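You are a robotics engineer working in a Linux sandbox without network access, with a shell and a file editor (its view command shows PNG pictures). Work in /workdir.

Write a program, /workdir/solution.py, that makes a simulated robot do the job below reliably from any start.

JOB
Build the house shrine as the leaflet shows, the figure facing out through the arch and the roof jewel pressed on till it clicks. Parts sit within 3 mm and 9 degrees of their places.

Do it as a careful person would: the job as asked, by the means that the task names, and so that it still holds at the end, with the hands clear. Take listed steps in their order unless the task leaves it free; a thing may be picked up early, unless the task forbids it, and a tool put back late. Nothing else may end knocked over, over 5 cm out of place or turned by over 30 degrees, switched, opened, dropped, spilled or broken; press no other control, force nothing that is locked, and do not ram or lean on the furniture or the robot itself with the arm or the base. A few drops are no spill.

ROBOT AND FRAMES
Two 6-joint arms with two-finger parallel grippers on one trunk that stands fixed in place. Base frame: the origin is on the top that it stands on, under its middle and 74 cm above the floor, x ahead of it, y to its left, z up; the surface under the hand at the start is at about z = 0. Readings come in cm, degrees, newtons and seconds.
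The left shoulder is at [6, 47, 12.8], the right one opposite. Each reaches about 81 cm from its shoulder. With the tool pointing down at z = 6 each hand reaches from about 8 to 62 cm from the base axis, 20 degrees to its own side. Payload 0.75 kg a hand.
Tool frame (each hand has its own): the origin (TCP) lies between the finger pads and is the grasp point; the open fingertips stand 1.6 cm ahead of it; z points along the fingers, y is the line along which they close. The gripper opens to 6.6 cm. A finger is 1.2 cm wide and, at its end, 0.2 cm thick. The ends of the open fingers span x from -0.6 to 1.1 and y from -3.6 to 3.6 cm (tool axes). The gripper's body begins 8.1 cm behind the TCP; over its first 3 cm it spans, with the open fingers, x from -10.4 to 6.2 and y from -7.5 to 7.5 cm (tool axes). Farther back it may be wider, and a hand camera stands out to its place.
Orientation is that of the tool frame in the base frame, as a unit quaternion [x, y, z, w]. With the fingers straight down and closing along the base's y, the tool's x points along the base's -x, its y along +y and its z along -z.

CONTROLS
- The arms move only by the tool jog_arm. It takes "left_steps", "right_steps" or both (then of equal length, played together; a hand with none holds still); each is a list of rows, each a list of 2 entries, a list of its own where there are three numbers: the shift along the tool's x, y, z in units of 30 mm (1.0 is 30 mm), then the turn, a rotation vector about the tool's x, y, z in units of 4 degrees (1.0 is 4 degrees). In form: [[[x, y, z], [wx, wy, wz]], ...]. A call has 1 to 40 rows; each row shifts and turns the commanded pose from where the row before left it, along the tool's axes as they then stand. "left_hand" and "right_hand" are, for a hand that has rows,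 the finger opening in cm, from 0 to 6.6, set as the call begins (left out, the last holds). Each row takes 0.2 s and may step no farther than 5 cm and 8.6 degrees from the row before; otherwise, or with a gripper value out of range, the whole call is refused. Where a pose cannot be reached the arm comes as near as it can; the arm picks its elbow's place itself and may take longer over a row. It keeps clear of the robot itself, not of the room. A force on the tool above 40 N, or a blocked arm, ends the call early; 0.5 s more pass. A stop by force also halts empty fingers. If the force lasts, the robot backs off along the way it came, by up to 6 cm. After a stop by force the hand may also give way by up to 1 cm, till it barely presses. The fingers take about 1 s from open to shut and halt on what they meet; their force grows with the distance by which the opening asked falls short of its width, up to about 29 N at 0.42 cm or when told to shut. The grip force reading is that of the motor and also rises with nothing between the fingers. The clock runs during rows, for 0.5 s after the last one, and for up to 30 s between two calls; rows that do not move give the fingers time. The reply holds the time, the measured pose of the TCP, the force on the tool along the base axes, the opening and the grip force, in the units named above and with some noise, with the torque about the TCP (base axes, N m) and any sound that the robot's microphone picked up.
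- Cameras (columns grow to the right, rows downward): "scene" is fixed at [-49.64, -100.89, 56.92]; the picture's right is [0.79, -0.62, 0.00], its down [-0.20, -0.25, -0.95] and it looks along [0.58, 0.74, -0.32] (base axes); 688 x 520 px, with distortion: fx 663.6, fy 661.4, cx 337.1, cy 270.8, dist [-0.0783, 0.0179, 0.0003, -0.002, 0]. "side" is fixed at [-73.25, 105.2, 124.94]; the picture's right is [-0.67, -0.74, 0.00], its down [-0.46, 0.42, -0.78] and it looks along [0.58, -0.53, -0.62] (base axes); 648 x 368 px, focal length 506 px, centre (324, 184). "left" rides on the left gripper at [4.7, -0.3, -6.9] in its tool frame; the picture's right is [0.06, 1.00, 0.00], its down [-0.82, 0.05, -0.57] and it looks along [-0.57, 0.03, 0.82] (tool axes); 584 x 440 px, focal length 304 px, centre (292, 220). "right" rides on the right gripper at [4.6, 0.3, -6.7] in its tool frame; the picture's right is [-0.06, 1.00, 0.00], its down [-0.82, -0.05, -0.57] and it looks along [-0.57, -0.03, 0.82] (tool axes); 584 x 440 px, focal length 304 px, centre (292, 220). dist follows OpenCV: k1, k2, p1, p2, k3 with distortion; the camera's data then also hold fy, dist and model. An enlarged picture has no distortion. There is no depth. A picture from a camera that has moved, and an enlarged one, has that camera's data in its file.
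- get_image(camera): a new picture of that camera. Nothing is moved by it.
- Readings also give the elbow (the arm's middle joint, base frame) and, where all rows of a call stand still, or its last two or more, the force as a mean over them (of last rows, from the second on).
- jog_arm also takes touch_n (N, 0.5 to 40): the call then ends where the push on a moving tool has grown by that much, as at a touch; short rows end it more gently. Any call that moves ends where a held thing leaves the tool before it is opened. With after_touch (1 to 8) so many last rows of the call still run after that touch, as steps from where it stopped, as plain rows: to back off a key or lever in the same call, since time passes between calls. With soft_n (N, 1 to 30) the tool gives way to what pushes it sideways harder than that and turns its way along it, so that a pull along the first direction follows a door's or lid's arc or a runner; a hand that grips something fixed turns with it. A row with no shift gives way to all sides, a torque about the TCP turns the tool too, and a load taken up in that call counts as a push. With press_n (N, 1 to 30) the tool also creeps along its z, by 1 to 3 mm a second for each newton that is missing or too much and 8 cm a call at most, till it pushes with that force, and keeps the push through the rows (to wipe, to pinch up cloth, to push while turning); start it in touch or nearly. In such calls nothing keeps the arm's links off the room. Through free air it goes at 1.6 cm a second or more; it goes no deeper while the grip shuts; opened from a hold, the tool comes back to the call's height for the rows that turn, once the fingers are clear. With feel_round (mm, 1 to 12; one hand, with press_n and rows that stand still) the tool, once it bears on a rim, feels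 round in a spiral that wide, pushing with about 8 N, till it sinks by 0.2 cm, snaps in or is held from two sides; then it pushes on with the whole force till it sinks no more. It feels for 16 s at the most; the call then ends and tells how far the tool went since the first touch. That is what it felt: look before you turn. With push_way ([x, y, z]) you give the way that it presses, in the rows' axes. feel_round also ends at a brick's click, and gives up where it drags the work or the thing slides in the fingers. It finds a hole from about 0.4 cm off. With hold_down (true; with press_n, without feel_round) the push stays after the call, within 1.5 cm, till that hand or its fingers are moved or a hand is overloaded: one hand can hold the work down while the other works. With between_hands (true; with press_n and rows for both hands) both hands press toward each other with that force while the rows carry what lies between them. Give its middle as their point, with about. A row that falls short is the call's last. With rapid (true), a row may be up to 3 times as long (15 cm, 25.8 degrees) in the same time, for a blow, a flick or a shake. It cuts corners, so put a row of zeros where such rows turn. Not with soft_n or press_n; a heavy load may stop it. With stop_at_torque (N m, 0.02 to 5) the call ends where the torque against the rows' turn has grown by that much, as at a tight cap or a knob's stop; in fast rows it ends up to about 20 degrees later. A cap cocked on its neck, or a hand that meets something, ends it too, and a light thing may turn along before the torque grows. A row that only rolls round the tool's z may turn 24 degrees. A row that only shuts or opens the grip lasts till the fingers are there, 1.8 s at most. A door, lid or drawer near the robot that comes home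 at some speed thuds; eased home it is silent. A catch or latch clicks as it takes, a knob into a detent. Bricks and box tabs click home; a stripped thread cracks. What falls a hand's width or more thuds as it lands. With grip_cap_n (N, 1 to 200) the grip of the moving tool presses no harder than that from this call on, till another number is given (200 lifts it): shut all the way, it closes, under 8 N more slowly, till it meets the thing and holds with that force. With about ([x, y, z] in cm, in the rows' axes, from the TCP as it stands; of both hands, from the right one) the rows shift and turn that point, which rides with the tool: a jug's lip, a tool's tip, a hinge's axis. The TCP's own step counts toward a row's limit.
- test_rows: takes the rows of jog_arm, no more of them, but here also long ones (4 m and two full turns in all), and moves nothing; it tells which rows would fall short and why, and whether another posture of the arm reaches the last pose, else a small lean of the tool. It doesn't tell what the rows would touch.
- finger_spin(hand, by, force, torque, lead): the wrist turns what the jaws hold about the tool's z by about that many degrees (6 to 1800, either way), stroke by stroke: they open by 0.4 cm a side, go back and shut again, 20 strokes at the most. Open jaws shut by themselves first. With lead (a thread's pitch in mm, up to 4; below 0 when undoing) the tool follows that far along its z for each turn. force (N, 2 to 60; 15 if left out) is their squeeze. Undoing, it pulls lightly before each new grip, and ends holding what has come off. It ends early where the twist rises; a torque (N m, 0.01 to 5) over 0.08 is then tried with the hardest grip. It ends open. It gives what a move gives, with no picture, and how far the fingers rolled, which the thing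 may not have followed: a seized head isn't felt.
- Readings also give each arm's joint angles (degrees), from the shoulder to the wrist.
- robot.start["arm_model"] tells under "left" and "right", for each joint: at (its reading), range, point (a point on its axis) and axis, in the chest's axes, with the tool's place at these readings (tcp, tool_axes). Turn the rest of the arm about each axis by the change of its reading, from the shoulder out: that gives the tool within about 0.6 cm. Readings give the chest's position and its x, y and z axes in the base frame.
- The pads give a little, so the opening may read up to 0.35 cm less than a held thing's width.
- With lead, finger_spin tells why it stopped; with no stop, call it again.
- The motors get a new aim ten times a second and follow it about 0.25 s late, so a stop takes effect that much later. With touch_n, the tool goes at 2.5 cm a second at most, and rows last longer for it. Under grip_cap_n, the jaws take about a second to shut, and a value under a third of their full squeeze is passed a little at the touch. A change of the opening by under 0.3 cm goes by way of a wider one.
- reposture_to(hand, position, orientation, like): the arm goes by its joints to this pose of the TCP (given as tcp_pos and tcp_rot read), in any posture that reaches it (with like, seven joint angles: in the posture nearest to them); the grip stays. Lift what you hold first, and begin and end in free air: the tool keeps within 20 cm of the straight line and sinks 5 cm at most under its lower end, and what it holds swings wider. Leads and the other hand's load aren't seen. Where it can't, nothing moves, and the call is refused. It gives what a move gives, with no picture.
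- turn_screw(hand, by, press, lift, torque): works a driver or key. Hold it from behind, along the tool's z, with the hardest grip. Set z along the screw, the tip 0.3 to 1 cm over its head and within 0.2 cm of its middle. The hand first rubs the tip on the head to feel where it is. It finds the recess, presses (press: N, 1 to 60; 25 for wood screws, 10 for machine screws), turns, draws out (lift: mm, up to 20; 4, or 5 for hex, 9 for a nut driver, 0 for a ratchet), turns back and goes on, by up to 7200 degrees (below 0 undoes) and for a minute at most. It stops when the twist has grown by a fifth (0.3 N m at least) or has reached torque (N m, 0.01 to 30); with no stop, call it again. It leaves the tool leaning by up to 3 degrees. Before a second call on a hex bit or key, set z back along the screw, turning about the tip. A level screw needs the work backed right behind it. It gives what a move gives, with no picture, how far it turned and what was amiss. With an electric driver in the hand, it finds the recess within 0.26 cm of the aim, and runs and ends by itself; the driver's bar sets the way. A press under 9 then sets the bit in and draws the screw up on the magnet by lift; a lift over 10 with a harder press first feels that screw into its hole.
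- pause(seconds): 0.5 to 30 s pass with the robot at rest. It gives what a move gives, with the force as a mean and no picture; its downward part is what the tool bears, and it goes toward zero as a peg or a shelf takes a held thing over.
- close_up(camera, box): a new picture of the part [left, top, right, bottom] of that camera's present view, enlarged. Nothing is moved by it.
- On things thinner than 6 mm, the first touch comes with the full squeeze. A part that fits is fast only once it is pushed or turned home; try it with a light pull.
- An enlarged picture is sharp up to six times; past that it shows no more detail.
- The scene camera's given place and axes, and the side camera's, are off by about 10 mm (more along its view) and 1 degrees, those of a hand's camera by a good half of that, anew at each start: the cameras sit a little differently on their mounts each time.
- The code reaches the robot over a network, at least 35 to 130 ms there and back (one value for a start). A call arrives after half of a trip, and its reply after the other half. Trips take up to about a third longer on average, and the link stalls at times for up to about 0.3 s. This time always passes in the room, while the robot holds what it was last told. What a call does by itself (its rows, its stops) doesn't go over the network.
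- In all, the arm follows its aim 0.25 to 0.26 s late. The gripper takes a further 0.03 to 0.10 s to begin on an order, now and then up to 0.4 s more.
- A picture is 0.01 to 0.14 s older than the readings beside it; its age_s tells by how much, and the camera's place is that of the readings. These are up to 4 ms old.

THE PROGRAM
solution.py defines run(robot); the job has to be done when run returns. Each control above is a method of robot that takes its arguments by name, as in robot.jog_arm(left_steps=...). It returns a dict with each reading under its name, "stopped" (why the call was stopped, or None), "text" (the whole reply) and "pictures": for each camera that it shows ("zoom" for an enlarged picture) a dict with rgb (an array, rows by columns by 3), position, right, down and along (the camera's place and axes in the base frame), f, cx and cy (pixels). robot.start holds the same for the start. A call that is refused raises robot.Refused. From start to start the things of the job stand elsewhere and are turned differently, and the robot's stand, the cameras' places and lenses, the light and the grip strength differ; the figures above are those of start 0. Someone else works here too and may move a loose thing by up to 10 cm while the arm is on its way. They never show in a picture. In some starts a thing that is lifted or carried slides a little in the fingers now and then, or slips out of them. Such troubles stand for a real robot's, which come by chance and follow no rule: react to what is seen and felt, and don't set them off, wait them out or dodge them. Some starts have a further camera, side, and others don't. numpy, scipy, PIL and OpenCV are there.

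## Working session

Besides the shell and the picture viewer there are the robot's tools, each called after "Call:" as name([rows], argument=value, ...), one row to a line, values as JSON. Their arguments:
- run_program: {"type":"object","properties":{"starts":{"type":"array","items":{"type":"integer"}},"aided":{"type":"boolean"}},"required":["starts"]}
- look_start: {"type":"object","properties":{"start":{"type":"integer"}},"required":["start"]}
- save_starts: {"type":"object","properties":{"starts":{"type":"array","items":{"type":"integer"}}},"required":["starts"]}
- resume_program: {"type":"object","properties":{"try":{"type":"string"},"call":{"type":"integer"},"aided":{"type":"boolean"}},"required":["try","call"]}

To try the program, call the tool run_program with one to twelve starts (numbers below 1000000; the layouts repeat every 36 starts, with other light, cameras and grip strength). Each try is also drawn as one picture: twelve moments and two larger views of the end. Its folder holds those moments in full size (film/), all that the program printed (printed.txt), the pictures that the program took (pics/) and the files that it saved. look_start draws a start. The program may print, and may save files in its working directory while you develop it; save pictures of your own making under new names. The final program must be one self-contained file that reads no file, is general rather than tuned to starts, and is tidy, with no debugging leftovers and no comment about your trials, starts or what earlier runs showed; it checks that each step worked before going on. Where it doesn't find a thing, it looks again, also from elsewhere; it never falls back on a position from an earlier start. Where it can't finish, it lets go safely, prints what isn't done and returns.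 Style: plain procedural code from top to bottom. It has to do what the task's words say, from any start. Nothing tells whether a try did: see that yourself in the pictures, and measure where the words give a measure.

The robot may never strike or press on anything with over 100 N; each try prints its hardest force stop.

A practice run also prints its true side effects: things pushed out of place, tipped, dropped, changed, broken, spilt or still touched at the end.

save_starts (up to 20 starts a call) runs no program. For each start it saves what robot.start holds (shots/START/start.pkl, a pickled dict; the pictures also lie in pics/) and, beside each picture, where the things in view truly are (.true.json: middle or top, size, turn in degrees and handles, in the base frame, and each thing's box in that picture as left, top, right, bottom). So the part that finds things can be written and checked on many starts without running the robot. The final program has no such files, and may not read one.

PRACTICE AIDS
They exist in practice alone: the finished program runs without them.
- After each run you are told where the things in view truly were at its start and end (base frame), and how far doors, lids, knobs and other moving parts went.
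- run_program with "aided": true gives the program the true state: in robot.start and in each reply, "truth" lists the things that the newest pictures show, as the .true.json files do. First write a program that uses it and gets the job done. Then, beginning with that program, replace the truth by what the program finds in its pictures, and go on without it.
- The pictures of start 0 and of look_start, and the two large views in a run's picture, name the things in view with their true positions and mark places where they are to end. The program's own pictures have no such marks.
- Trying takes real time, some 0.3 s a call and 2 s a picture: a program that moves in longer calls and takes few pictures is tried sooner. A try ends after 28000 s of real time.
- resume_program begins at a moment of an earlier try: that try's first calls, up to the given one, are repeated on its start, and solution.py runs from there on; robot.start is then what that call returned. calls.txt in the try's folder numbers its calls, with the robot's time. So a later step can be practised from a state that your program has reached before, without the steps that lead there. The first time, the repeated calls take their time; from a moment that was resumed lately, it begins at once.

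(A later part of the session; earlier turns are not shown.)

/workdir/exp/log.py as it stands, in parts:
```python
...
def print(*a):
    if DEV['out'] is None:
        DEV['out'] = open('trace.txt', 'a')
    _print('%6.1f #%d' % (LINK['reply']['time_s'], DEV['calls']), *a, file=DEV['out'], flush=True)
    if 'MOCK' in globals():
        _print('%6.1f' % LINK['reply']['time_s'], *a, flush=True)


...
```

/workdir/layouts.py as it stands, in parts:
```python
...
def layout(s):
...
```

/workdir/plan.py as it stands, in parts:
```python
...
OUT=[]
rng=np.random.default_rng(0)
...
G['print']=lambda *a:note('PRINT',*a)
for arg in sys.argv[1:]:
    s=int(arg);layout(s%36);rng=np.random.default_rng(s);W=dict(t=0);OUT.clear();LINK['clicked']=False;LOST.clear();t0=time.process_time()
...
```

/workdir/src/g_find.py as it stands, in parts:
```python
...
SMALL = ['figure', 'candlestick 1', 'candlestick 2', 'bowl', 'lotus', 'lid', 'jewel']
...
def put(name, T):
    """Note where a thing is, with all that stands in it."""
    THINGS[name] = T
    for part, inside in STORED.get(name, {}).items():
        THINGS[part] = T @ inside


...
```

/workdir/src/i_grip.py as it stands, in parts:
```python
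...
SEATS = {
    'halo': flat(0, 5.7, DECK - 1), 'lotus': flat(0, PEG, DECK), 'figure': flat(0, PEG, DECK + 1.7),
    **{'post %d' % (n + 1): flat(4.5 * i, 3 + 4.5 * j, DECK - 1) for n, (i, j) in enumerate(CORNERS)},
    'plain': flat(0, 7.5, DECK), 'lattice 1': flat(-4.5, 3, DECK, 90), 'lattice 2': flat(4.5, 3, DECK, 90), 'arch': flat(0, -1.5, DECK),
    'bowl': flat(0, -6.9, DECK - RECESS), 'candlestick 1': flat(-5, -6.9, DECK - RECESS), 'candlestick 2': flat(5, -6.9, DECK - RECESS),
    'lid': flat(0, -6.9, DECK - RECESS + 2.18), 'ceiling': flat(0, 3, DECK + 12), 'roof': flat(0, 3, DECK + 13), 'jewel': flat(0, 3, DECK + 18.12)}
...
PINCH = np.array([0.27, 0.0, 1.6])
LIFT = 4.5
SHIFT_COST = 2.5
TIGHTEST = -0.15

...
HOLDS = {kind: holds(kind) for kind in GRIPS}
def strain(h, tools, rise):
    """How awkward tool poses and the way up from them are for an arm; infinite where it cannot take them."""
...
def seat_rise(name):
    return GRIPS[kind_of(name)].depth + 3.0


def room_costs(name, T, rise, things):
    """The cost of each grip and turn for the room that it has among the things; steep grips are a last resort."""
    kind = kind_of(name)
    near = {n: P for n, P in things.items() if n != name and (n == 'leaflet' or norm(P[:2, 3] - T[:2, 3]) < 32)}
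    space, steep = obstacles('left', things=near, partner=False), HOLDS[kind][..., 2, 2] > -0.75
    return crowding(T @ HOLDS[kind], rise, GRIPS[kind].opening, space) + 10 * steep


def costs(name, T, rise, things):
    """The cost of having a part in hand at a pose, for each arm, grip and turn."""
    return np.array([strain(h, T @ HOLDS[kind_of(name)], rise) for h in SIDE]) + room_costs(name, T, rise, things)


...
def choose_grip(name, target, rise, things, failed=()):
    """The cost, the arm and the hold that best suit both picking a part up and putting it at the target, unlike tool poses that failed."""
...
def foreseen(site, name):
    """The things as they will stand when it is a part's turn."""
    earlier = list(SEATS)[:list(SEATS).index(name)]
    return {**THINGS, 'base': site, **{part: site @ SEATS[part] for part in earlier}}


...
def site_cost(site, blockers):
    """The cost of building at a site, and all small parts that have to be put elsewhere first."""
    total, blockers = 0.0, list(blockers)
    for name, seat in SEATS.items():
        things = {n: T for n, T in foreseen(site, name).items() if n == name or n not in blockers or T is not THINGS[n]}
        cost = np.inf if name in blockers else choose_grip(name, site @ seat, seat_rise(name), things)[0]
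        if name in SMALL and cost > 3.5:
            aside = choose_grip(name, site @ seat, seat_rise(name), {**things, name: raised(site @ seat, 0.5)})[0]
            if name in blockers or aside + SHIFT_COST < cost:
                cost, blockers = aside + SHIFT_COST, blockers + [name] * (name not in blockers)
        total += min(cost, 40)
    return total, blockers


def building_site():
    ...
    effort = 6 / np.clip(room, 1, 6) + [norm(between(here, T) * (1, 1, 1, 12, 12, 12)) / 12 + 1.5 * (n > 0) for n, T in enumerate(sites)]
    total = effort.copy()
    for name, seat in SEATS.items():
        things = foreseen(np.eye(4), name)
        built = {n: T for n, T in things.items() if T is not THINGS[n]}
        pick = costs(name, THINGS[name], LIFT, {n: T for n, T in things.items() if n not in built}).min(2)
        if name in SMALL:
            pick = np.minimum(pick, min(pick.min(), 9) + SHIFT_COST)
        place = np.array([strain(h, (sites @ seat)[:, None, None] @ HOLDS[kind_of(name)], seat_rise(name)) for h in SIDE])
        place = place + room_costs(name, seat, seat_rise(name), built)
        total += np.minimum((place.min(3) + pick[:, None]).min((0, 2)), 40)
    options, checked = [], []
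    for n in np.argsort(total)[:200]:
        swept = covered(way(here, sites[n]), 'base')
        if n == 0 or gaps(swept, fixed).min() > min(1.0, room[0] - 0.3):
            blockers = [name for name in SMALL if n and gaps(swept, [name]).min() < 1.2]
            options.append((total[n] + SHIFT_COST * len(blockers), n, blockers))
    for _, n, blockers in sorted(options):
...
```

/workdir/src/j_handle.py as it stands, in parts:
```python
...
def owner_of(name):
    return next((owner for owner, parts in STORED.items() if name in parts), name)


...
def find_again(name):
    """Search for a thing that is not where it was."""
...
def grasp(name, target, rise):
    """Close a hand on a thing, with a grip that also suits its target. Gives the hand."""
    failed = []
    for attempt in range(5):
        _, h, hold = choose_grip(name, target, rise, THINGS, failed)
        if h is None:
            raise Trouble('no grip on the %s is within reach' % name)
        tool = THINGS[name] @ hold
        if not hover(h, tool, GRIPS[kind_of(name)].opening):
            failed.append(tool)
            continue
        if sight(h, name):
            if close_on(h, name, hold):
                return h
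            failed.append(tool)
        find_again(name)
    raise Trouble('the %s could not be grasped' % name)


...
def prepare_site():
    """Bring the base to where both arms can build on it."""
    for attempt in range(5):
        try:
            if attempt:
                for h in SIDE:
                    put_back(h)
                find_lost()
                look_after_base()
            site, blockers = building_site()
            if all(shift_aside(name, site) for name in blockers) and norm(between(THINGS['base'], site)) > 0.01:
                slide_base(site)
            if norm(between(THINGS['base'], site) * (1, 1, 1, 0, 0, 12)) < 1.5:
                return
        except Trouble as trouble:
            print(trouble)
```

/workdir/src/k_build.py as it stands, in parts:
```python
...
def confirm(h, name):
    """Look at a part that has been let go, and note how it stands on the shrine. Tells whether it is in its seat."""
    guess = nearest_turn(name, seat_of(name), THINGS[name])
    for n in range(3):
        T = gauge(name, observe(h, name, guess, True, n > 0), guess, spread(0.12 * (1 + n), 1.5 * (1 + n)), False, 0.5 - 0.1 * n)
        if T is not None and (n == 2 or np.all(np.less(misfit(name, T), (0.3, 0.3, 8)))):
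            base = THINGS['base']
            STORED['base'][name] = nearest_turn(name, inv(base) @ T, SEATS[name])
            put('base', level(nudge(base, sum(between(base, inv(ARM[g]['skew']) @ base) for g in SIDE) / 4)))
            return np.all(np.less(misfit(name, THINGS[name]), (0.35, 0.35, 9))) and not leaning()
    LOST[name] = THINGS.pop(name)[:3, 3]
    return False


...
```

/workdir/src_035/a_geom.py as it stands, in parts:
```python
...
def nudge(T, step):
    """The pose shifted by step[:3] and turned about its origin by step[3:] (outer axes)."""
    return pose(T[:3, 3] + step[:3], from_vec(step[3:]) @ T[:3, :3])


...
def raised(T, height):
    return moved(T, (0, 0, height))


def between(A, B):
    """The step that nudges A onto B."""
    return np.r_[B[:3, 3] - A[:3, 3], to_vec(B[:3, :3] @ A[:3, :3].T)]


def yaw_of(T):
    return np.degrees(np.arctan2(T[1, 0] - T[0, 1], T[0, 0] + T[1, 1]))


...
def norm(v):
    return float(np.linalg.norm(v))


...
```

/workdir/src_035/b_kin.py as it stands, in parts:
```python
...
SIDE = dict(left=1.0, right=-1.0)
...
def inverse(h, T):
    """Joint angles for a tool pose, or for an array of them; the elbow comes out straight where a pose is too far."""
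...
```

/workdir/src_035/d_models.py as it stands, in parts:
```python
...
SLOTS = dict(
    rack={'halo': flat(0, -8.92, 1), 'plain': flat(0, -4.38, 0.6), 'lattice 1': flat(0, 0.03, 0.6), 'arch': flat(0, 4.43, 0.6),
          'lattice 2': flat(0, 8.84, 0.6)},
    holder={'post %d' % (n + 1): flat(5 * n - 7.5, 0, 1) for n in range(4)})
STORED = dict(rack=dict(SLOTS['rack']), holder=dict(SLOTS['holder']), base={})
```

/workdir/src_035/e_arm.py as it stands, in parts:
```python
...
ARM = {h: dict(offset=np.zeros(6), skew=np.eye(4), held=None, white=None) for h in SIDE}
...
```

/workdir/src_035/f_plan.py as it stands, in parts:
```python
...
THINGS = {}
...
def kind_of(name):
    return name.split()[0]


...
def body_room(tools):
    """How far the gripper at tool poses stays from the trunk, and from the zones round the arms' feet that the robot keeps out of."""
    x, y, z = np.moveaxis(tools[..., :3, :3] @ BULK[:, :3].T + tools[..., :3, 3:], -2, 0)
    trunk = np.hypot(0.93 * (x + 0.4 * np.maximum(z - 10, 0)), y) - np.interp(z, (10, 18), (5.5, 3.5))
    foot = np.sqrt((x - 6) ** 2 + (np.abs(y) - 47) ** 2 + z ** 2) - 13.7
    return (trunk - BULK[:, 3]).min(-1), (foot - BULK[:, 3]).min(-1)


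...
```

Call:
run_program(starts=[4041,4048,4050,4053,4054,4056,4057,4060])

```text
start 4041: the program ran to its end; ended at 994 s after 608 calls; force stops 0; side effects: none; picture: runs/037_start4041/film.png
truly, at the start (base frame, cm): shrine base middle [40.4, -0.7, 1.7], turned -78.0 degrees; lotus seat middle [23.5, -15.1, 1.3], turned -108.0 degrees; robed figure middle [25.6, -7.7, 3.7], turned -91.0 degrees; leaf halo middle [39.8, -39.8, 6.6], turned 0.0 degrees; lattice panel middle [39.8, -22.0, 6.5], turned 0.0 degrees; arch panel middle [39.8, -26.4, 6.5], turned 0.0 degrees; lattice panel middle [39.8, -30.8, 6.5], turned 0.0 degrees; plain panel middle [39.8, -35.3, 6.5], turned 0.0 degrees; grooved post middle [27.2, 32.0, 8.0], turned -74.0 degrees; grooved post middle [28.6, 27.2, 8.0], turned -74.0 degrees; grooved post middle [30.0, 22.4, 8.0], turned -74.0 degrees; grooved post middle [31.3, 17.6, 8.0], turned -74.0 degrees; ceiling board middle [43.3, 19.0, 1.2], turned -87.0 degrees; shrine roof middle [58.9, 40.9, 3.0], turned 80.0 degrees; candlestick middle [9.3, -21.2, 3.2], turned 38.0 degrees; candlestick middle [50.8, -44.2, 3.2], turned -128.0 degrees
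truly, at the end (base frame, cm): shrine base middle [22.8, -2.5, 1.7], turned -77.0 degrees; lotus seat middle [23.5, -15.1, 1.3], turned -108.0 degrees; robed figure middle [15.6, -28.8, 3.7], turned -90.0 degrees; leaf halo middle [39.7, -39.8, 6.6], turned 0.0 degrees; lattice panel middle [39.8, -22.0, 6.5], turned 0.0 degrees; arch panel middle [39.8, -26.4, 6.5], turned 0.0 degrees; lattice panel middle [39.7, -30.8, 6.5], turned 0.0 degrees; plain panel middle [48.2, -35.4, 5.1], turned 179.0 degrees; grooved post middle [29.2, 3.6, 8.4], turned 103.0 degrees; grooved post middle [31.1, -5.2, 8.4], turned -77.0 degrees; grooved post middle [29.7, 22.5, 8.0], turned -73.0 degrees; grooved post middle [31.2, 17.7, 8.0], turned -73.0 degrees; ceiling board middle [43.3, 19.0, 1.2], turned -87.0 degrees; shrine roof middle [58.9, 40.9, 3.0], turned 80.0 degrees; candlestick middle [15.0, 0.9, 5.0], turned 41.0 degrees; candlestick middle [50.8, -44.2, 3.2], turned -128.0 degrees
built 3 False  poD. poD. plDF caD. cpu 108 MB 458

start 4048: the program ran to its end; ended at 1167 s after 661 calls; force stops 0; side effects: none; picture: runs/037_start4048/film.png
truly, at the start (base frame, cm): shrine base middle [28.5, -6.6, 1.7], turned -174.0 degrees; lotus seat middle [44.9, -12.0, 1.3], turned 13.0 degrees; robed figure middle [40.6, -47.3, 3.7], turned 166.0 degrees; leaf halo middle [39.7, -38.6, 6.6], turned -3.0 degrees; lattice panel middle [40.6, -20.9, 6.5], turned -3.0 degrees; arch panel middle [40.4, -25.3, 6.5], turned -3.0 degrees; lattice panel middle [40.2, -29.7, 6.5], turned -3.0 degrees; plain panel middle [40.0, -34.1, 6.5], turned -3.0 degrees; grooved post middle [14.5, 31.3, 8.0], turned -70.0 degrees; grooved post middle [16.2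, 26.6, 8.0], turned -70.0 degrees; grooved post middle [17.9, 21.9, 8.0], turned -70.0 degrees; grooved post middle [19.7, 17.2, 8.0], turned -70.0 degrees; ceiling board middle [39.3, 22.4, 1.2], turned -86.0 degrees; shrine roof middle [39.2, 41.0, 3.0], turned 96.0 degrees; candlestick middle [32.7, -44.1, 3.2], turned 62.0 degrees; candlestick middle [52.0, -37.7, 3.2], turned 64.0 degrees
truly, at the end (base frame, cm): shrine base middle [22.6, -4.7, 1.7], turned -163.0 degrees; lotus seat middle [23.5, -7.2, 3.7], turned 17.0 degrees; robed figure middle [23.5, -7.1, 7.8], turned -164.0 degrees; leaf halo middle [39.7, -38.6, 6.6], turned -3.0 degrees; lattice panel middle [40.6, -20.9, 6.5], turned -3.0 degrees; arch panel middle [40.4, -25.3, 6.5], turned -3.0 degrees; lattice panel middle [40.2, -29.7, 6.5], turned -3.0 degrees; plain panel middle [40.0, -34.1, 6.5], turned -3.0 degrees; grooved post middle [29.2, -10.5, 8.4], turned 17.0 degrees; grooved post middle [20.6, -13.1, 8.4], turned -72.0 degrees; grooved post middle [18.0, 21.9, 8.0], turned -70.0 degrees; grooved post middle [19.7, 17.2, 8.0], turned -70.0 degrees; ceiling board middle [39.3, 22.4, 1.2], turned -86.0 degrees; shrine roof middle [39.2, 41.0, 3.0], turned 96.0 degrees; candlestick middle [32.7, -44.1, 3.2], turned 62.0 degrees; candlestick middle [52.0, -37.7, 3.2], turned 64.0 degrees
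built 4 False  loD. fiD. poD. poD. cpu 139 MB 451

start 4050: the program ran to its end; ended at 1162 s after 695 calls; force stops 0; side effects: none; picture: runs/037_start4050/film.png
truly, at the start (base frame, cm): shrine base middle [32.2, 2.0, 1.7], turned 83.0 degrees; lotus seat middle [21.2, 18.7, 1.3], turned -93.0 degrees; robed figure middle [19.8, -14.0, 3.7], turned 27.0 degrees; leaf halo middle [34.4, -34.2, 6.6], turned -4.0 degrees; lattice panel middle [35.7, -16.5, 6.5], turned -4.0 degrees; arch panel middle [35.3, -20.9, 6.5], turned -4.0 degrees; lattice panel middle [35.0, -25.3, 6.5], turned -4.0 degrees; plain panel middle [34.7, -29.7, 6.5], turned -4.0 degrees; grooved post middle [21.5, 42.0, 8.0], turned -81.0 degrees; grooved post middle [22.5, 37.1, 8.0], turned -78.0 degrees; grooved post middle [23.6, 32.2, 8.0], turned -78.0 degrees; grooved post middle [24.6, 27.3, 8.0], turned -78.0 degrees; ceiling board middle [37.6, 22.5, 1.2], turned -91.0 degrees; shrine roof middle [48.2, 44.0, 3.0], turned -147.0 degrees; candlestick middle [52.3, -16.4, 3.2], turned 24.0 degrees; candlestick middle [15.9, -1.8, 3.2], turned 160.0 degrees
truly, at the end (base frame, cm): shrine base middle [30.1, -2.6, 1.7], turned 95.0 degrees; lotus seat middle [21.2, 18.7, 1.3], turned -93.0 degrees; robed figure middle [19.8, -14.0, 3.7], turned 27.0 degrees; leaf halo middle [34.3, -34.2, 6.6], turned -4.0 degrees; lattice panel middle [35.6, -16.7, 6.5], turned -5.0 degrees; arch panel middle [35.3, -20.8, 6.5], turned -5.0 degrees; lattice panel middle [35.0, -25.2, 6.5], turned -5.0 degrees; plain panel middle [22.6, -3.1, 8.3], turned -86.0 degrees; grooved post middle [22.9, -7.7, 8.4], turned 94.0 degrees; grooved post middle [22.3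, 1.3, 8.4], turned -85.0 degrees; grooved post middle [23.8, 30.5, 8.0], turned -78.0 degrees; grooved post middle [24.5, 27.3, 8.0], turned -78.0 degrees; ceiling board middle [37.6, 22.5, 1.2], turned -91.0 degrees; shrine roof middle [48.2, 44.0, 3.0], turned -147.0 degrees; candlestick middle [52.3, -16.4, 3.2], turned 24.0 degrees; candlestick middle [37.4, -7.1, 5.0], turned 177.0 degrees
built 4 False  poD. poD. pl!D. caD. cpu 111 MB 485

start 4053: the program ran to its end; ended at 994 s after 600 calls; force stops 0; side effects: none; picture: runs/037_start4053/film.png
truly, at the start (base frame, cm): shrine base middle [34.0, -1.8, 1.7], turned -94.0 degrees; lotus seat middle [49.5, -9.7, 1.3], turned 135.0 degrees; robed figure middle [17.6, -21.6, 3.7], turned -8.0 degrees; leaf halo middle [39.8, -39.8, 6.6], turned 0.0 degrees; lattice panel middle [39.8, -22.0, 6.5], turned 0.0 degrees; arch panel middle [39.8, -26.4, 6.5], turned 0.0 degrees; lattice panel middle [39.8, -30.8, 6.5], turned 0.0 degrees; plain panel middle [39.8, -35.2, 6.5], turned 0.0 degrees; grooved post middle [19.1, 33.2, 8.0], turned -100.0 degrees; grooved post middle [18.3, 28.3, 8.0], turned -100.0 degrees; grooved post middle [17.4, 23.3, 8.0], turned -100.0 degrees; grooved post middle [16.6, 18.4, 8.0], turned -100.0 degrees; ceiling board middle [34.1, 17.9, 1.2], turned -170.0 degrees; shrine roof middle [37.5, 42.5, 3.0], turned -81.0 degrees; candlestick middle [34.9, -17.1, 3.2], turned 92.0 degrees; candlestick middle [20.2, -40.2, 3.2], turned 19.0 degrees
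truly, at the end (base frame, cm): shrine base middle [21.9, -4.7, 1.7], turned -83.0 degrees; lotus seat middle [49.5, -9.7, 1.3], turned 135.0 degrees; robed figure middle [17.6, -21.6, 3.7], turned -8.0 degrees; leaf halo middle [39.8, -39.8, 6.6], turned 0.0 degrees; lattice panel middle [39.8, -22.5, 6.5], turned 0.0 degrees; arch panel middle [39.8, -26.4, 6.5], turned 0.0 degrees; lattice panel middle [39.8, -30.8, 6.5], turned 0.0 degrees; plain panel middle [29.2, -3.7, 8.3], turned -83.0 degrees; grooved post middle [28.7, 0.7, 8.4], turned 97.0 degrees; grooved post middle [29.8, -8.2, 8.4], turned -83.0 degrees; grooved post middle [17.2, 22.0, 8.0], turned -100.0 degrees; grooved post middle [16.6, 18.5, 8.0], turned -100.0 degrees; ceiling board middle [34.1, 17.9, 1.2], turned -170.0 degrees; shrine roof middle [37.5, 42.5, 3.0], turned -81.0 degrees; candlestick middle [14.4, -0.6, 5.0], turned 104.0 degrees; candlestick middle [20.2, -40.2, 3.2], turned 19.0 degrees
built 4 False  poD. poD. plD. caD. cpu 96 MB 445

start 4054: the program ran to its end; ended at 853 s after 517 calls; force stops 0; side effects: none; picture: runs/037_start4054/film.png
truly, at the start (base frame, cm): shrine base middle [39.1, -4.8, 1.7], turned 60.0 degrees; lotus seat middle [19.4, -20.2, 1.3], turned 17.0 degrees; robed figure middle [23.7, 5.9, 3.7], turned 84.0 degrees; leaf halo middle [40.9, -42.2, 6.6], turned 2.0 degrees; lattice panel middle [40.3, -24.5, 6.5], turned 2.0 degrees; arch panel middle [40.5, -28.9, 6.5], turned 2.0 degrees; lattice panel middle [40.6, -33.3, 6.5], turned 2.0 degrees; plain panel middle [40.8, -37.7, 6.5], turned 2.0 degrees; grooved post middle [17.3, 23.4, 8.0], turned -101.0 degrees; grooved post middle [16.3, 18.5, 8.0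], turned -101.0 degrees; grooved post middle [15.4, 13.6, 8.0], turned -101.0 degrees; grooved post middle [14.4, 8.7, 8.0], turned -101.0 degrees; ceiling board middle [32.0, 17.5, 1.2], turned -69.0 degrees; shrine roof middle [48.2, 39.4, 3.0], turned 139.0 degrees; candlestick middle [49.0, -21.8, 3.2], turned -135.0 degrees; candlestick middle [21.0, -44.3, 3.2], turned 85.0 degrees
truly, at the end (base frame, cm): shrine base middle [27.3, -10.8, 1.7], turned 37.0 degrees; lotus seat middle [25.7, -8.6, 3.7], turned 38.0 degrees; robed figure middle [25.7, -8.5, 7.8], turned 39.0 degrees; leaf halo middle [40.9, -42.2, 6.6], turned 2.0 degrees; lattice panel middle [40.3, -24.5, 6.5], turned 2.0 degrees; arch panel middle [40.5, -28.9, 6.5], turned 2.0 degrees; lattice panel middle [40.6, -33.3, 6.5], turned 2.0 degrees; plain panel middle [40.8, -37.7, 6.5], turned 2.0 degrees; grooved post middle [19.2, -7.5, 8.4], turned -53.0 degrees; grooved post middle [26.4, -2.1, 8.4], turned -53.0 degrees; grooved post middle [15.3, 13.8, 8.0], turned -101.0 degrees; grooved post middle [14.4, 8.9, 8.0], turned -101.0 degrees; ceiling board middle [32.0, 17.5, 1.2], turned -69.0 degrees; shrine roof middle [48.2, 39.4, 3.0], turned 139.0 degrees; candlestick middle [49.0, -21.8, 3.2], turned -135.0 degrees; candlestick middle [21.0, -44.3, 3.2], turned 85.0 degrees
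built 4 False  loD. fiDx. poD. poD. cpu 94 MB 453

start 4056: the program ran to its end; ended at 962 s after 560 calls; force stops 0; side effects: none; picture: runs/037_start4056/film.png
truly, at the start (base frame, cm): shrine base middle [37.8, 1.3, 1.7], turned 91.0 degrees; lotus seat middle [29.2, -14.8, 1.3], turned -139.0 degrees; robed figure middle [48.2, -17.3, 3.7], turned 62.0 degrees; leaf halo middle [39.4, -34.8, 6.6], turned -2.0 degrees; lattice panel middle [40.1, -17.0, 6.5], turned -2.0 degrees; arch panel middle [39.9, -21.4, 6.5], turned -2.0 degrees; lattice panel middle [39.8, -25.8, 6.5], turned -2.0 degrees; plain panel middle [39.6, -30.2, 6.5], turned -2.0 degrees; grooved post middle [21.3, 34.6, 8.0], turned -73.0 degrees; grooved post middle [22.7, 29.9, 8.0], turned -73.0 degrees; grooved post middle [24.1, 25.1, 8.0], turned -73.0 degrees; grooved post middle [25.6, 20.3, 8.0], turned -73.0 degrees; ceiling board middle [44.2, 19.2, 1.2], turned -82.0 degrees; shrine roof middle [50.3, 36.8, 3.0], turned -94.0 degrees; candlestick middle [22.0, -14.9, 3.2], turned 169.0 degrees; candlestick middle [17.0, 4.7, 3.2], turned 135.0 degrees
truly, at the end (base frame, cm): shrine base middle [26.6, -3.1, 1.7], turned 102.0 degrees; lotus seat middle [29.2, -14.8, 1.3], turned -139.0 degrees; robed figure middle [48.2, -17.3, 3.7], turned 62.0 degrees; leaf halo middle [39.3, -34.8, 6.6], turned -3.0 degrees; lattice panel middle [40.1, -17.0, 6.5], turned -3.0 degrees; arch panel middle [39.9, -21.4, 6.5], turned -3.0 degrees; lattice panel middle [39.7, -25.8, 6.5], turned -3.0 degrees; plain panel middle [28.2, -36.7, 0.3], turned -77.0 degrees; grooved post middle [19.9, 34.6, 8.0], turned -70.0 degrees; grooved post middle [18.3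, -0.3, 8.4], turned 102.0 degrees; grooved post middle [29.9, 32.1, 0.9], turned -22.0 degrees; grooved post middle [20.2, -9.0, 8.4], turned -78.0 degrees; ceiling board middle [44.2, 19.2, 1.2], turned -82.0 degrees; shrine roof middle [50.3, 36.8, 3.0], turned -94.0 degrees; candlestick middle [34.5, -6.5, 5.0], turned -119.0 degrees; candlestick middle [15.3, 12.9, 3.2], turned 135.0 degrees
built 3 False  poD. poD. plDF caD. cpu 98 MB 443

start 4057: the program ran to its end; ended at 1053 s after 606 calls; force stops 0; side effects: none; picture: runs/037_start4057/film.png
truly, at the start (base frame, cm): shrine base middle [34.1, -2.1, 1.7], turned 111.0 degrees; lotus seat middle [49.5, -35.8, 1.3], turned 152.0 degrees; robed figure middle [49.4, -8.1, 3.7], turned 101.0 degrees; leaf halo middle [40.0, -44.4, 6.6], turned 3.0 degrees; lattice panel middle [39.3, -26.6, 6.5], turned 3.0 degrees; arch panel middle [39.4, -31.0, 6.5], turned 3.0 degrees; lattice panel middle [39.6, -35.4, 6.5], turned 3.0 degrees; plain panel middle [39.8, -39.8, 6.5], turned 3.0 degrees; grooved post middle [24.6, 28.9, 8.0], turned -102.0 degrees; grooved post middle [23.5, 24.0, 8.0], turned -102.0 degrees; grooved post middle [22.5, 19.1, 8.0], turned -102.0 degrees; grooved post middle [21.5, 14.2, 8.0], turned -102.0 degrees; ceiling board middle [38.9, 21.0, 1.2], turned 101.0 degrees; shrine roof middle [59.8, 37.9, 3.0], turned 165.0 degrees; candlestick middle [37.9, -17.2, 3.2], turned -74.0 degrees; candlestick middle [16.4, -10.4, 3.2], turned -27.0 degrees
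truly, at the end (base frame, cm): shrine base middle [29.8, -6.8, 1.7], turned 100.0 degrees; lotus seat middle [27.2, -7.3, 3.7], turned 99.0 degrees; robed figure middle [27.2, -7.3, 7.8], turned 99.0 degrees; leaf halo middle [40.0, -44.4, 6.6], turned 3.0 degrees; lattice panel middle [39.3, -26.6, 6.5], turned 3.0 degrees; arch panel middle [39.4, -31.0, 6.5], turned 3.0 degrees; lattice panel middle [39.6, -35.4, 6.5], turned 3.0 degrees; plain panel middle [39.8, -39.8, 6.5], turned 3.0 degrees; grooved post middle [23.2, -12.6, 8.4], turned 100.0 degrees; grooved post middle [23.2, 22.8, 8.0], turned -101.0 degrees; grooved post middle [22.5, 19.2, 8.0], turned -101.0 degrees; grooved post middle [21.7, -3.7, 8.4], turned 10.0 degrees; ceiling board middle [38.9, 21.0, 1.2], turned 101.0 degrees; shrine roof middle [59.8, 37.9, 3.0], turned 165.0 degrees; candlestick middle [37.9, -17.2, 3.2], turned -74.0 degrees; candlestick middle [16.4, -10.4, 3.2], turned -27.0 degrees
built 4 False  loD. fiD. poD. poD. cpu 120 MB 483

start 4060: the program ran to its end; ended at 1015 s after 590 calls; force stops 0; side effects: none; picture: runs/037_start4060/film.png
truly, at the start (base frame, cm): shrine base middle [38.1, 0.9, 1.7], turned -12.0 degrees; lotus seat middle [27.2, -15.1, 1.3], turned 117.0 degrees; robed figure middle [19.8, 0.4, 3.7], turned -98.0 degrees; leaf halo middle [42.3, -40.5, 6.6], turned -9.0 degrees; lattice panel middle [45.2, -23.0, 6.5], turned -9.0 degrees; arch panel middle [44.5, -27.3, 6.5], turned -9.0 degrees; lattice panel middle [43.8, -31.7, 6.5], turned -9.0 degrees; plain panel middle [43.0, -36.0, 6.5], turned -9.0 degrees; grooved post middle [27.5, 36.2, 8.0], turned -120.0 degrees; grooved post middle [25.0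, 31.9, 8.0], turned -120.0 degrees; grooved post middle [22.5, 27.5, 8.0], turned -120.0 degrees; grooved post middle [20.0, 23.2, 8.0], turned -120.0 degrees; ceiling board middle [42.1, 23.2, 1.2], turned -50.0 degrees; shrine roof middle [48.2, 43.1, 3.0], turned 94.0 degrees; candlestick middle [19.9, -8.6, 3.2], turned -116.0 degrees; candlestick middle [52.7, -49.4, 3.2], turned -28.0 degrees
truly, at the end (base frame, cm): shrine base middle [21.0, -2.6, 1.7], turned 13.0 degrees; lotus seat middle [20.4, 0.1, 3.7], turned -167.0 degrees; robed figure middle [20.4, 0.1, 7.8], turned 13.0 degrees; leaf halo middle [42.3, -40.5, 6.6], turned -9.0 degrees; lattice panel middle [45.2, -23.0, 6.5], turned -9.0 degrees; arch panel middle [44.5, -27.3, 6.5], turned -9.0 degrees; lattice panel middle [43.8, -31.7, 6.5], turned -9.0 degrees; plain panel middle [43.0, -36.0, 6.5], turned -9.0 degrees; grooved post middle [27.5, 36.3, 8.0], turned -121.0 degrees; grooved post middle [25.7, 33.4, 8.0], turned -121.0 degrees; grooved post middle [23.7, 5.7, 8.4], turned 13.0 degrees; grooved post middle [14.9, 3.7, 8.4], turned 13.0 degrees; ceiling board middle [35.7, 20.2, 1.2], turned -48.0 degrees; shrine roof middle [48.2, 43.1, 3.0], turned 94.0 degrees; candlestick middle [21.4, -34.8, 3.2], turned -116.0 degrees; candlestick middle [52.7, -49.4, 3.2], turned -28.0 degrees
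built 4 False  loD. fiD. poD. poD. cpu 109 MB 453
```

```bash
cd /workdir; cat /tmp/p1.txt | cut -c1-260; grep -n "!!" runs/037_start*/trace.txt | cut -c1-220; grep -v "sink\|poise" runs/037_start4056/trace.txt | sed -n '/===== post 1/,/===== plain/p' | cut -c1-190 | head -60
```

```text
36 t 1079 cpu 20  | site [22. -1.] 24; aside candlestick 1
37 t 1041 cpu 20  | site [22. -5.] -12
38 t 1085 cpu 20  | site [22.  1.] 12; aside figure
39 t 1080 cpu 18  | site [22. -1.] 24; aside bowl
40 t 1116 cpu 19  | site [30. -1.] 12; aside figure; aside lid; cost lattice 1 4.5
41 t 1048 cpu 19  | site [24. -5.] 12; aside jewel
42 t 1143 cpu 20  | site [22. -3.] 12; aside lotus; cost jewel 4.0; foot jewel 0.1; aside jewel
43 t 1036 cpu 18  | site [24. -5.] 24; cost plain 4.5
44 t 1085 cpu 19  | site [22. -3.] 12; aside lotus
45 t 1120 cpu 20  | site [22. -3.] 0; aside figure; aside jewel
46 t 1149 cpu 20  | site [24. -5.] 24; aside figure; aside lotus; aside lid
47 t 1090 cpu 18  | site [22. -3.] 12; aside candlestick 1
48 t 1050 cpu 17  | site [24. -5.] 24
49 t 1084 cpu 18  | site [22. -3.] 24; aside lotus
50 t 1131 cpu 18  | site [24. -5.] 12; aside candlestick 1; aside candlestick 2
51 t 555 cpu 11  | site [20.  1.] 0; cost lattice 2 inf; PRINT no grip on the lattice 2 is within reach; cost lattice 2 inf; PRINT no grip on the lattice 2 is within reach; cost lattice 2 inf; PRINT no grip on the lattice 2 is within reach; cost lattice 2 inf;
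52 t 1017 cpu 15  | site [22. -5.] 12
53 t 1040 cpu 16  | site [22. -7.] 24
54 t 1050 cpu 16  | site [30. -3.] 12
55 t 1121 cpu 17  | site [22.  1.] 12; aside figure; aside bowl
56 t 1019 cpu 18  | site [20. -3.] 24
57 t 1083 cpu 18  | site [22. -5.] 12; aside lid
58 t 1009 cpu 18  | site [30. -9.] 24
59 t 1056 cpu 16  | site [22. -5.] 12
60 t 1029 cpu 17  | site [28. -3.] 12
61 t 1049 cpu 18  | site [28. -5.] -12
62 t 1100 cpu 20  | site [26. -5.] 12; aside lotus; aside jewel
63 t 1113 cpu 20  | site [22. -7.] 24; aside figure; aside candlestick 1
64 t 1075 cpu 18  | site [32. -5.] 24; aside lotus
65 t 1015 cpu 15  | site [18. -1.] 12
66 t 1100 cpu 18  | site [24. -5.] 24; aside candlestick 1
67 t 1071 cpu 16  | site [22. -7.] 24; aside lotus
68 t 1050 cpu 17  | site [22.  1.] 12; cost lattice 1 4.4
69 t 1043 cpu 16  | site [24. -3.] 0
70 t 1092 cpu 17  | site [22. -5.] 12; aside lid
71 t 1090 cpu 17  | site [24. -5.] 0; aside candlestick 1
runs/037_start4050/trace.txt:119: 596.7 #354    !! stopped in row 7 (right hand): the held thing left the tool; the commanded pose is now the []
 321.2 #185 ===== post 1
 330.9 #192   sight 17 post 1 left True share 0.95 suits 0.76 [-0.   -0.14 -0.02  0.04  0.03 -0.06]
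 342.4 #199   grasped post 1 left gap 1.7 32.6 tilt 24
 350.7 #203 DROPPED post 1 [26.54 21.23  5.54]
 350.7 #203 dropped for practice
 366.6 #214   tumbled 18 post 1 7 3 [([26.4, 21.6, 1.7], 1), ([26.2, 21.9, 0.0], 1), ([23.6, 20.9, -1.3], 8)]
 377.5 #220   examined post 1 [26.44 21.47  1.91] 105.2 2 share 0.95 suits 0.69
 377.5 #220   settled post 1 [26.44 21.47  1.91] 0 post 1
 386.9 #226   examined base [26.4  -2.94  0.01] 102.6 2 share 0.98 suits 0.68
 396.9 #233   sight 21 post 1 left True share 0.93 suits 0.72 [ 0.04 -0.13 -0.01 -0.04  0.11 -0.51]
 406.8 #239   grasped post 1 left gap 1.7 33.3 tilt 24
 416.4 #246   gauge 22 post 1 ++ OK 0.89 [0.94 0.84] moved [ 0.13  0.01  0.27  0.14 -0.45 -0.03] off [-0.68  0.08  4.28 -0.52 -0.81  0.09] sd [0.37 0.67 0.71]
 429.1 #256   gauge 23 post 1 +++ OK 0.89 [0.97 0.93 0.77] moved [ 0.07 -0.01 -0.04  0.07  0.26  0.02] off [ 0.08 -0.08  1.98 -0.12 -0.06  0.01] sd [0.22 0.25 0.34]
 439.8 #263   gauge 24 post 1 ++ OK 0.91 [0.97 0.85] moved [ 0.4  -0.01  0.02 -0.06 -1.92 -0.08] off [ 0.01  0.03  0.03  0.09 -0.51 -0.16] sd [0.27 0.29 0.4 ]
 439.8 #263   >> insert True
 445.4 #268   gauge 25 post 1 ++ OK 0.90 [0.96 0.82] moved [ 0.01  0.04  0.03 -0.    0.18 -0.13] off [ 0.01  0.04  0.03 -0.    0.18 -0.13] sd [0.4  0.29 0.55]
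 445.4 #268   >> confirm True
 445.4 #268 CHECKPOINT post 1 cpu 54
 445.4 #268 ===== post 2
 456.1 #275   sight 26 post 2 left True share 0.77 suits 0.72 [-0.14  0.18  0.01  0.12  0.22 -0.61]
 464.6 #280   grasped post 2 left gap 1.69 33.3 tilt 0
 473.1 #284 DROPPED post 2 [22.44 25.43  5.47]
 473.1 #284 dropped for practice
 490.2 #295   tumbled 27 post 2 7 3 [([21.3, 25.8, -1.0], 16), ([22.1, 31.6, 1.1], 6), ([22.5, 25.5, 1.7], 25)]
 500.8 #301   examined post 2 [22.11 29.98  1.21] -73.5 2 share 0.84 suits 0.48
 500.8 #301   settled post 2 [22.11 29.98  1.21] 14 post 2
 511.1 #307   examined base [26.43 -2.97  0.02] 102.7 2 share 0.96 suits 0.76
 528.2 #315   sight 30 post 2 left True share 0.81 suits 0.58 [ 0.16  0.08 -0.01 -0.02  0.06  0.21]
 536.8 #320   grasped post 2 left gap 1.9 32.5 tilt 2
 557.0 #328   gauge 31 post 2 ++ OK 0.84 [0.83 0.84] moved [-0.13 -0.13  0.17 -0.6   1.73 -0.43] off [ 1.12  0.02  3.47 -1.06  0.73 -0.31] sd [0.17 0.41 0.39]
 575.4 #338   gauge 32 post 2 +++ OK 0.87 [0.84 0.94 0.83] moved [ 0.07  0.03 -0.04  0.1   0.12 -0.2 ] off [ 0.16  0.    1.66  0.33 -0.81 -0.29] sd [0.15 0.17 0.36]
 587.6 #346   gauge 33 post 2 ++ OK 0.91 [0.98 0.85] moved [ 0.17  0.02  0.03  0.14 -0.94 -0.08] off [-0.01  0.03 -0.08  0.24 -0.6  -0.07] sd [0.22 0.18 0.44]
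 587.6 #346   >> insert True
 593.2 #351   gauge 34 post 2 ++ OK 0.95 [0.98 0.91] moved [-0.02  0.02 -0.02 -0.06  0.08 -0.16] off [-0.02  0.02 -0.02 -0.06  0.08 -0.16] sd [0.23 0.18 0.43]
 593.2 #351   >> confirm True
 593.2 #351 CHECKPOINT post 2 cpu 65
 593.2 #351 ===== plain
```

View /workdir/runs/037_start4056/film.png

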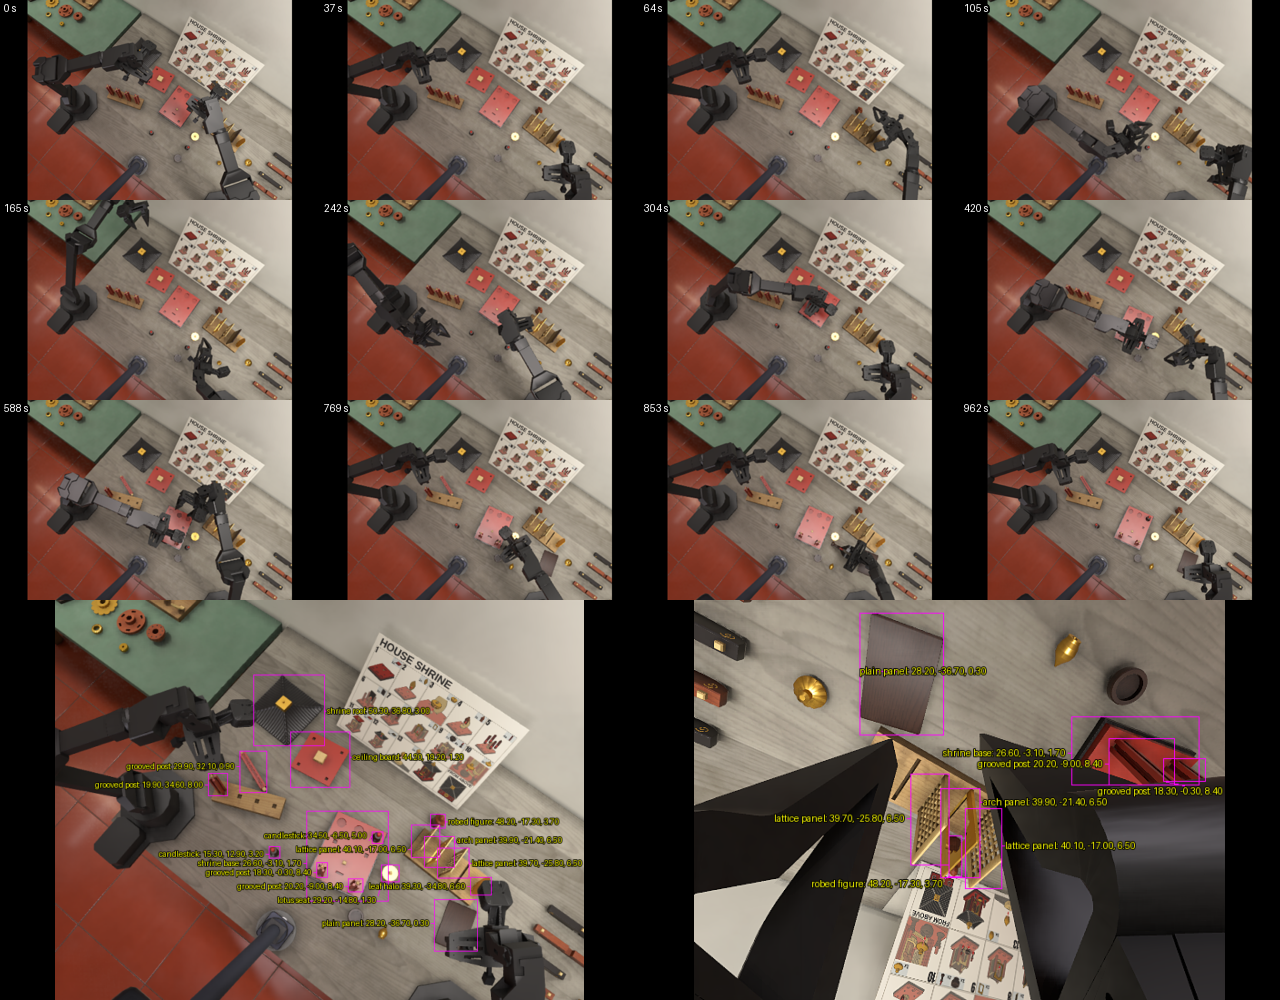

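```bash
cd /workdir; python - <<'E'
s=open('plan.py').read()
a=s.index("for arg in sys.argv[1:]:")
open('t3.py','w').write(s[:a]+'''
s=51;layout(s%36);rng=np.random.default_rng(s);W=dict(t=0)
for s in range(36,52):
    pass
for h in SIDE: ARM[h].update(offset=rng.normal(size=6)*(.8,.3,.4,2.5,1.5,2),skew=np.eye(4))
for n in SMALL+['base','roof','ceiling','rack','holder']: put(n,nudge(THINGS[n],rng.normal(size=6)*(.25,.25,0,0,0,.01)))
print({h:ARM[h]['offset'] for h in SIDE})
prepare_site();print(OUT, THINGS['base'][:2,3],yaw_of(THINGS['base']))
site=THINGS['base']
for name in SEATS:
    print(name, round(choose_grip(name,site@SEATS[name],seat_rise(name),foreseen(site,name))[0],1),end='; ')
name='lattice 2';th=foreseen(site,name)
print();print('pick',costs(name,THINGS[name],LIFT,th));print('place',costs(name,site@SEATS[name],seat_rise(name),th))
T=site@SEATS[name]
for h in SIDE:
    print(h,'strain',strain(h,T@HOLDS['lattice'],seat_rise(name)).T)
    print(inverse(h,T@HOLDS['lattice'])[:,:,:].round().tolist())
print(room_costs(name,T,seat_rise(name),th).T, body_room(T@HOLDS['lattice'])[0].T)
''')
E
OMP_NUM_THREADS=1 FAST=1 python t3.py
```

```text
{'left': array([-0.46, -0.19,  0.03,  3.13, -0.49, -2.2 ]), 'right': array([-0.64,  0.53, -0.14, -2.96, -0.45,  0.6 ])}
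['site [20.  1.] 0'] [20.02  1.2 ] 102.29456073224664
halo 0.6; lotus 1.3; figure 1.1; post 1 0.6; post 2 0.5; post 3 0.6; post 4 0.5; plain 1.7; lattice 1 0.8; lattice 2 inf; arch 0.9; bowl 1.1; candlestick 1 0.6; candlestick 2 2.3; lid 1.0; ceiling 0.5; roof 0.6; jewel 0.8; 
pick [[[ inf  inf]
  [ inf  inf]
  [ inf  inf]
  [ inf  inf]
  [ inf  inf]]

 [[0.35 0.35]
  [0.42 0.41]
  [0.68 0.65]
  [1.51 1.47]
  [0.55 0.56]]]
place [[[0.29 0.28]
  [0.4  0.39]
  [0.83 0.92]
  [1.64  inf]
  [0.77 0.73]]

 [[ inf  inf]
  [ inf  inf]
  [ inf  inf]
  [ inf  inf]
  [ inf  inf]]]
left strain [[0.02 0.07 0.2  0.41 0.11]
 [0.02 0.06 0.19 0.42 0.12]]
[[[77.0, 16.0, 88.0, 0.0, 76.0, -91.0], [76.0, 16.0, 88.0, -0.0, 76.0, 88.0]], [[71.0, 17.0, 87.0, 12.0, 77.0, -100.0], [82.0, 17.0, 88.0, -12.0, 77.0, 97.0]], [[66.0, 19.0, 87.0, 24.0, 80.0, -107.0], [87.0, 18.0, 88.0, -24.0, 79.0, 105.0]], [[61.0, 22.0, 86.0, 34.0, 85.0, -114.0], [92.0, 21.0, 88.0, -35.0, 83.0, 113.0]], [[85.0, 18.0, 88.0, -18.0, 78.0, -78.0], [68.0, 18.0, 87.0, 18.0, 79.0, 76.0]]]
right strain [[ inf  inf  inf  inf  inf]
 [ inf  inf  inf 1.11  inf]]
[[[79.0, 37.0, 54.0, 0.0, 89.0, -113.0], [79.0, 38.0, 53.0, -0.0, 89.0, 66.0]], [[75.0, 43.0, 44.0, 11.0, 98.0, -116.0], [83.0, 34.0, 61.0, -11.0, 82.0, 72.0]], [[71.0, 51.0, 32.0, 22.0, 109.0, -116.0], [88.0, 31.0, 68.0, -24.0, 76.0, 80.0]], [[68.0, 63.0, 11.0, 35.0, 122.0, -110.0], [92.0, 30.0, 73.0, -37.0, 73.0, 90.0]], [[86.0, 32.0, 65.0, -18.0, 78.0, -103.0], [73.0, 47.0, 37.0, 16.0, 104.0, 63.0]]]
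[[0.27 0.33 0.63 1.23 0.66]
 [0.26 0.33 0.72  inf 0.61]] [[ 6.77 10.13 10.7  10.91  2.1 ]
 [ 9.89  7.86  5.94  3.83 10.95]]
```

```bash
cd /workdir; python - <<'E'
def sub(f,a,b):
    s=open(f).read(); assert s.count(a)==1,(f,a,s.count(a)); open(f,'w').write(s.replace(a,b))
i='src/i_grip.py'
sub(i,"""        cost = np.inf if name in blockers else choose_grip(name, site @ seat, seat_rise(name), things)[0]
        if name in SMALL and cost > 3.5:
            aside = choose_grip(name, site @ seat, seat_rise(name), {**things, name: raised(site @ seat, 0.5)})[0]
""","""        rise = seat_rise(name) + SPARE_REACH
        cost = np.inf if name in blockers else choose_grip(name, site @ seat, rise, things)[0]
        if name in SMALL and cost > 3.5:
            aside = choose_grip(name, site @ seat, rise, {**things, name: raised(site @ seat, 0.5)})[0]
""")
sub(i,"HOLDS[kind_of(name)], seat_rise(name)) for h in SIDE])\n        place = place + room_costs","HOLDS[kind_of(name)], seat_rise(name) + SPARE_REACH) for h in SIDE])\n        place = place + room_costs")
sub(i,"LIFT = 4.5\n","LIFT = 4.5\nSPARE_REACH = 1.2\n")
j='src/j_handle.py'
sub(j,"""            if norm(between(THINGS['base'], site) * (1, 1, 1, 0, 0, 12)) < 1.5:
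                return
""","""            base = THINGS['base']
            if norm(between(base, site) * (1, 1, 1, 0, 0, 12)) < 1.5 and all(
                    choose_grip(name, base @ SEATS[name], seat_rise(name) + 0.5, foreseen(base, name))[1] for name in SEATS if name not in SMALL):
                return
""")
sub(j,"""            failed.append(tool)
        find_again(name)
""","""            failed.append(tool)
            if len(failed) > 1 and owner_of(name) in SLOTS:
                del STORED[owner_of(name)][name]
        find_again(name)
""")
E
./build.sh exp/log.py; export OMP_NUM_THREADS=1 FAST=1; (timeout 560 python plan.py $(seq 36 53) > /tmp/p1.txt 2>&1 &) ; timeout 560 python plan.py $(seq 54 71) > /tmp/p2.txt 2>&1; sleep 15; cat /tmp/p1.txt /tmp/p2.txt | cut -c1-200
```

```text
2530 solution.py
36 t 1079 cpu 19  | site [22. -1.] 24; aside candlestick 1
37 t 1041 cpu 19  | site [22. -5.] -12
38 t 1085 cpu 20  | site [22.  1.] 12; aside figure
39 t 1071 cpu 19  | site [22. -3.] 12; aside bowl
40 t 1119 cpu 19  | site [30. -1.] 12; aside figure; aside lid; cost lattice 1 4.5
41 t 1057 cpu 19  | site [24. -5.] 12; aside jewel
42 t 1142 cpu 19  | site [22. -3.] 12; aside lotus; cost jewel 4.0; foot jewel 0.1; aside jewel
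43 t 1029 cpu 16  | site [22. -5.] 24; cost plain 4.3
44 t 1083 cpu 17  | site [24. -3.] 24; aside lotus
45 t 1119 cpu 19  | site [22. -3.] 0; aside figure; aside jewel
46 t 1164 cpu 19  | site [22. -5.] 24; aside figure; aside lotus; aside lid
47 t 1091 cpu 17  | site [22. -3.] 12; aside candlestick 1
48 t 1044 cpu 16  | site [24. -5.] 24
49 t 1104 cpu 19  | site [24. -3.] 24; aside lotus
50 t 1128 cpu 17  | site [24. -5.] 12; aside candlestick 1; aside candlestick 2
51 t 1070 cpu 15  | site [18. -7.] -24; aside candlestick 1
52 t 1023 cpu 17  | site [22. -5.] 12
54 t 1054 cpu 18  | site [30. -3.] 12
55 t 1118 cpu 17  | site [22.  1.] 12; aside figure; aside bowl
56 t 1021 cpu 17  | site [20. -3.] 24
57 t 1077 cpu 17  | site [22. -5.] 12; aside lid
58 t 1009 cpu 17  | site [30. -9.] 24
59 t 1057 cpu 16  | site [22. -5.] 12
60 t 1022 cpu 16  | site [28. -3.] 12
61 t 1046 cpu 16  | site [28. -5.] -12
62 t 1120 cpu 17  | site [28. -5.] 0; aside lotus; aside jewel
63 t 1148 cpu 20  | site [22. -5.] 12; aside figure; aside candlestick 1
64 t 1075 cpu 16  | site [32. -5.] 24; aside lotus
65 t 1015 cpu 14  | site [20. -1.] 24
66 t 1102 cpu 17  | site [24. -5.] 24; aside candlestick 1
67 t 1088 cpu 17  | site [24. -5.] 24; aside lotus
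68 t 1077 cpu 18  | site [22. -1.] 12; aside bowl
69 t 1039 cpu 15  | site [24. -3.] 0
70 t 1090 cpu 17  | site [22. -5.] 12; aside lid
71 t 1079 cpu 18  | site [24. -5.] 12; aside candlestick 1
```

```bash
cd /workdir; cat /tmp/p1.txt | tail -1; rm -rf src_038; cp -r src src_038; export OMP_NUM_THREADS=1 FAST=1; (nice -n 19 python plan.py $(seq 72 143) > /tmp/p1.txt 2>&1 &); du -sh runs; df -h /workdir | tail -1
```

```text
53 t 1040 cpu 15  | site [22. -7.] 24
2.7G	runs
/dev/vda        252G  4.4G   77G   6% /
```

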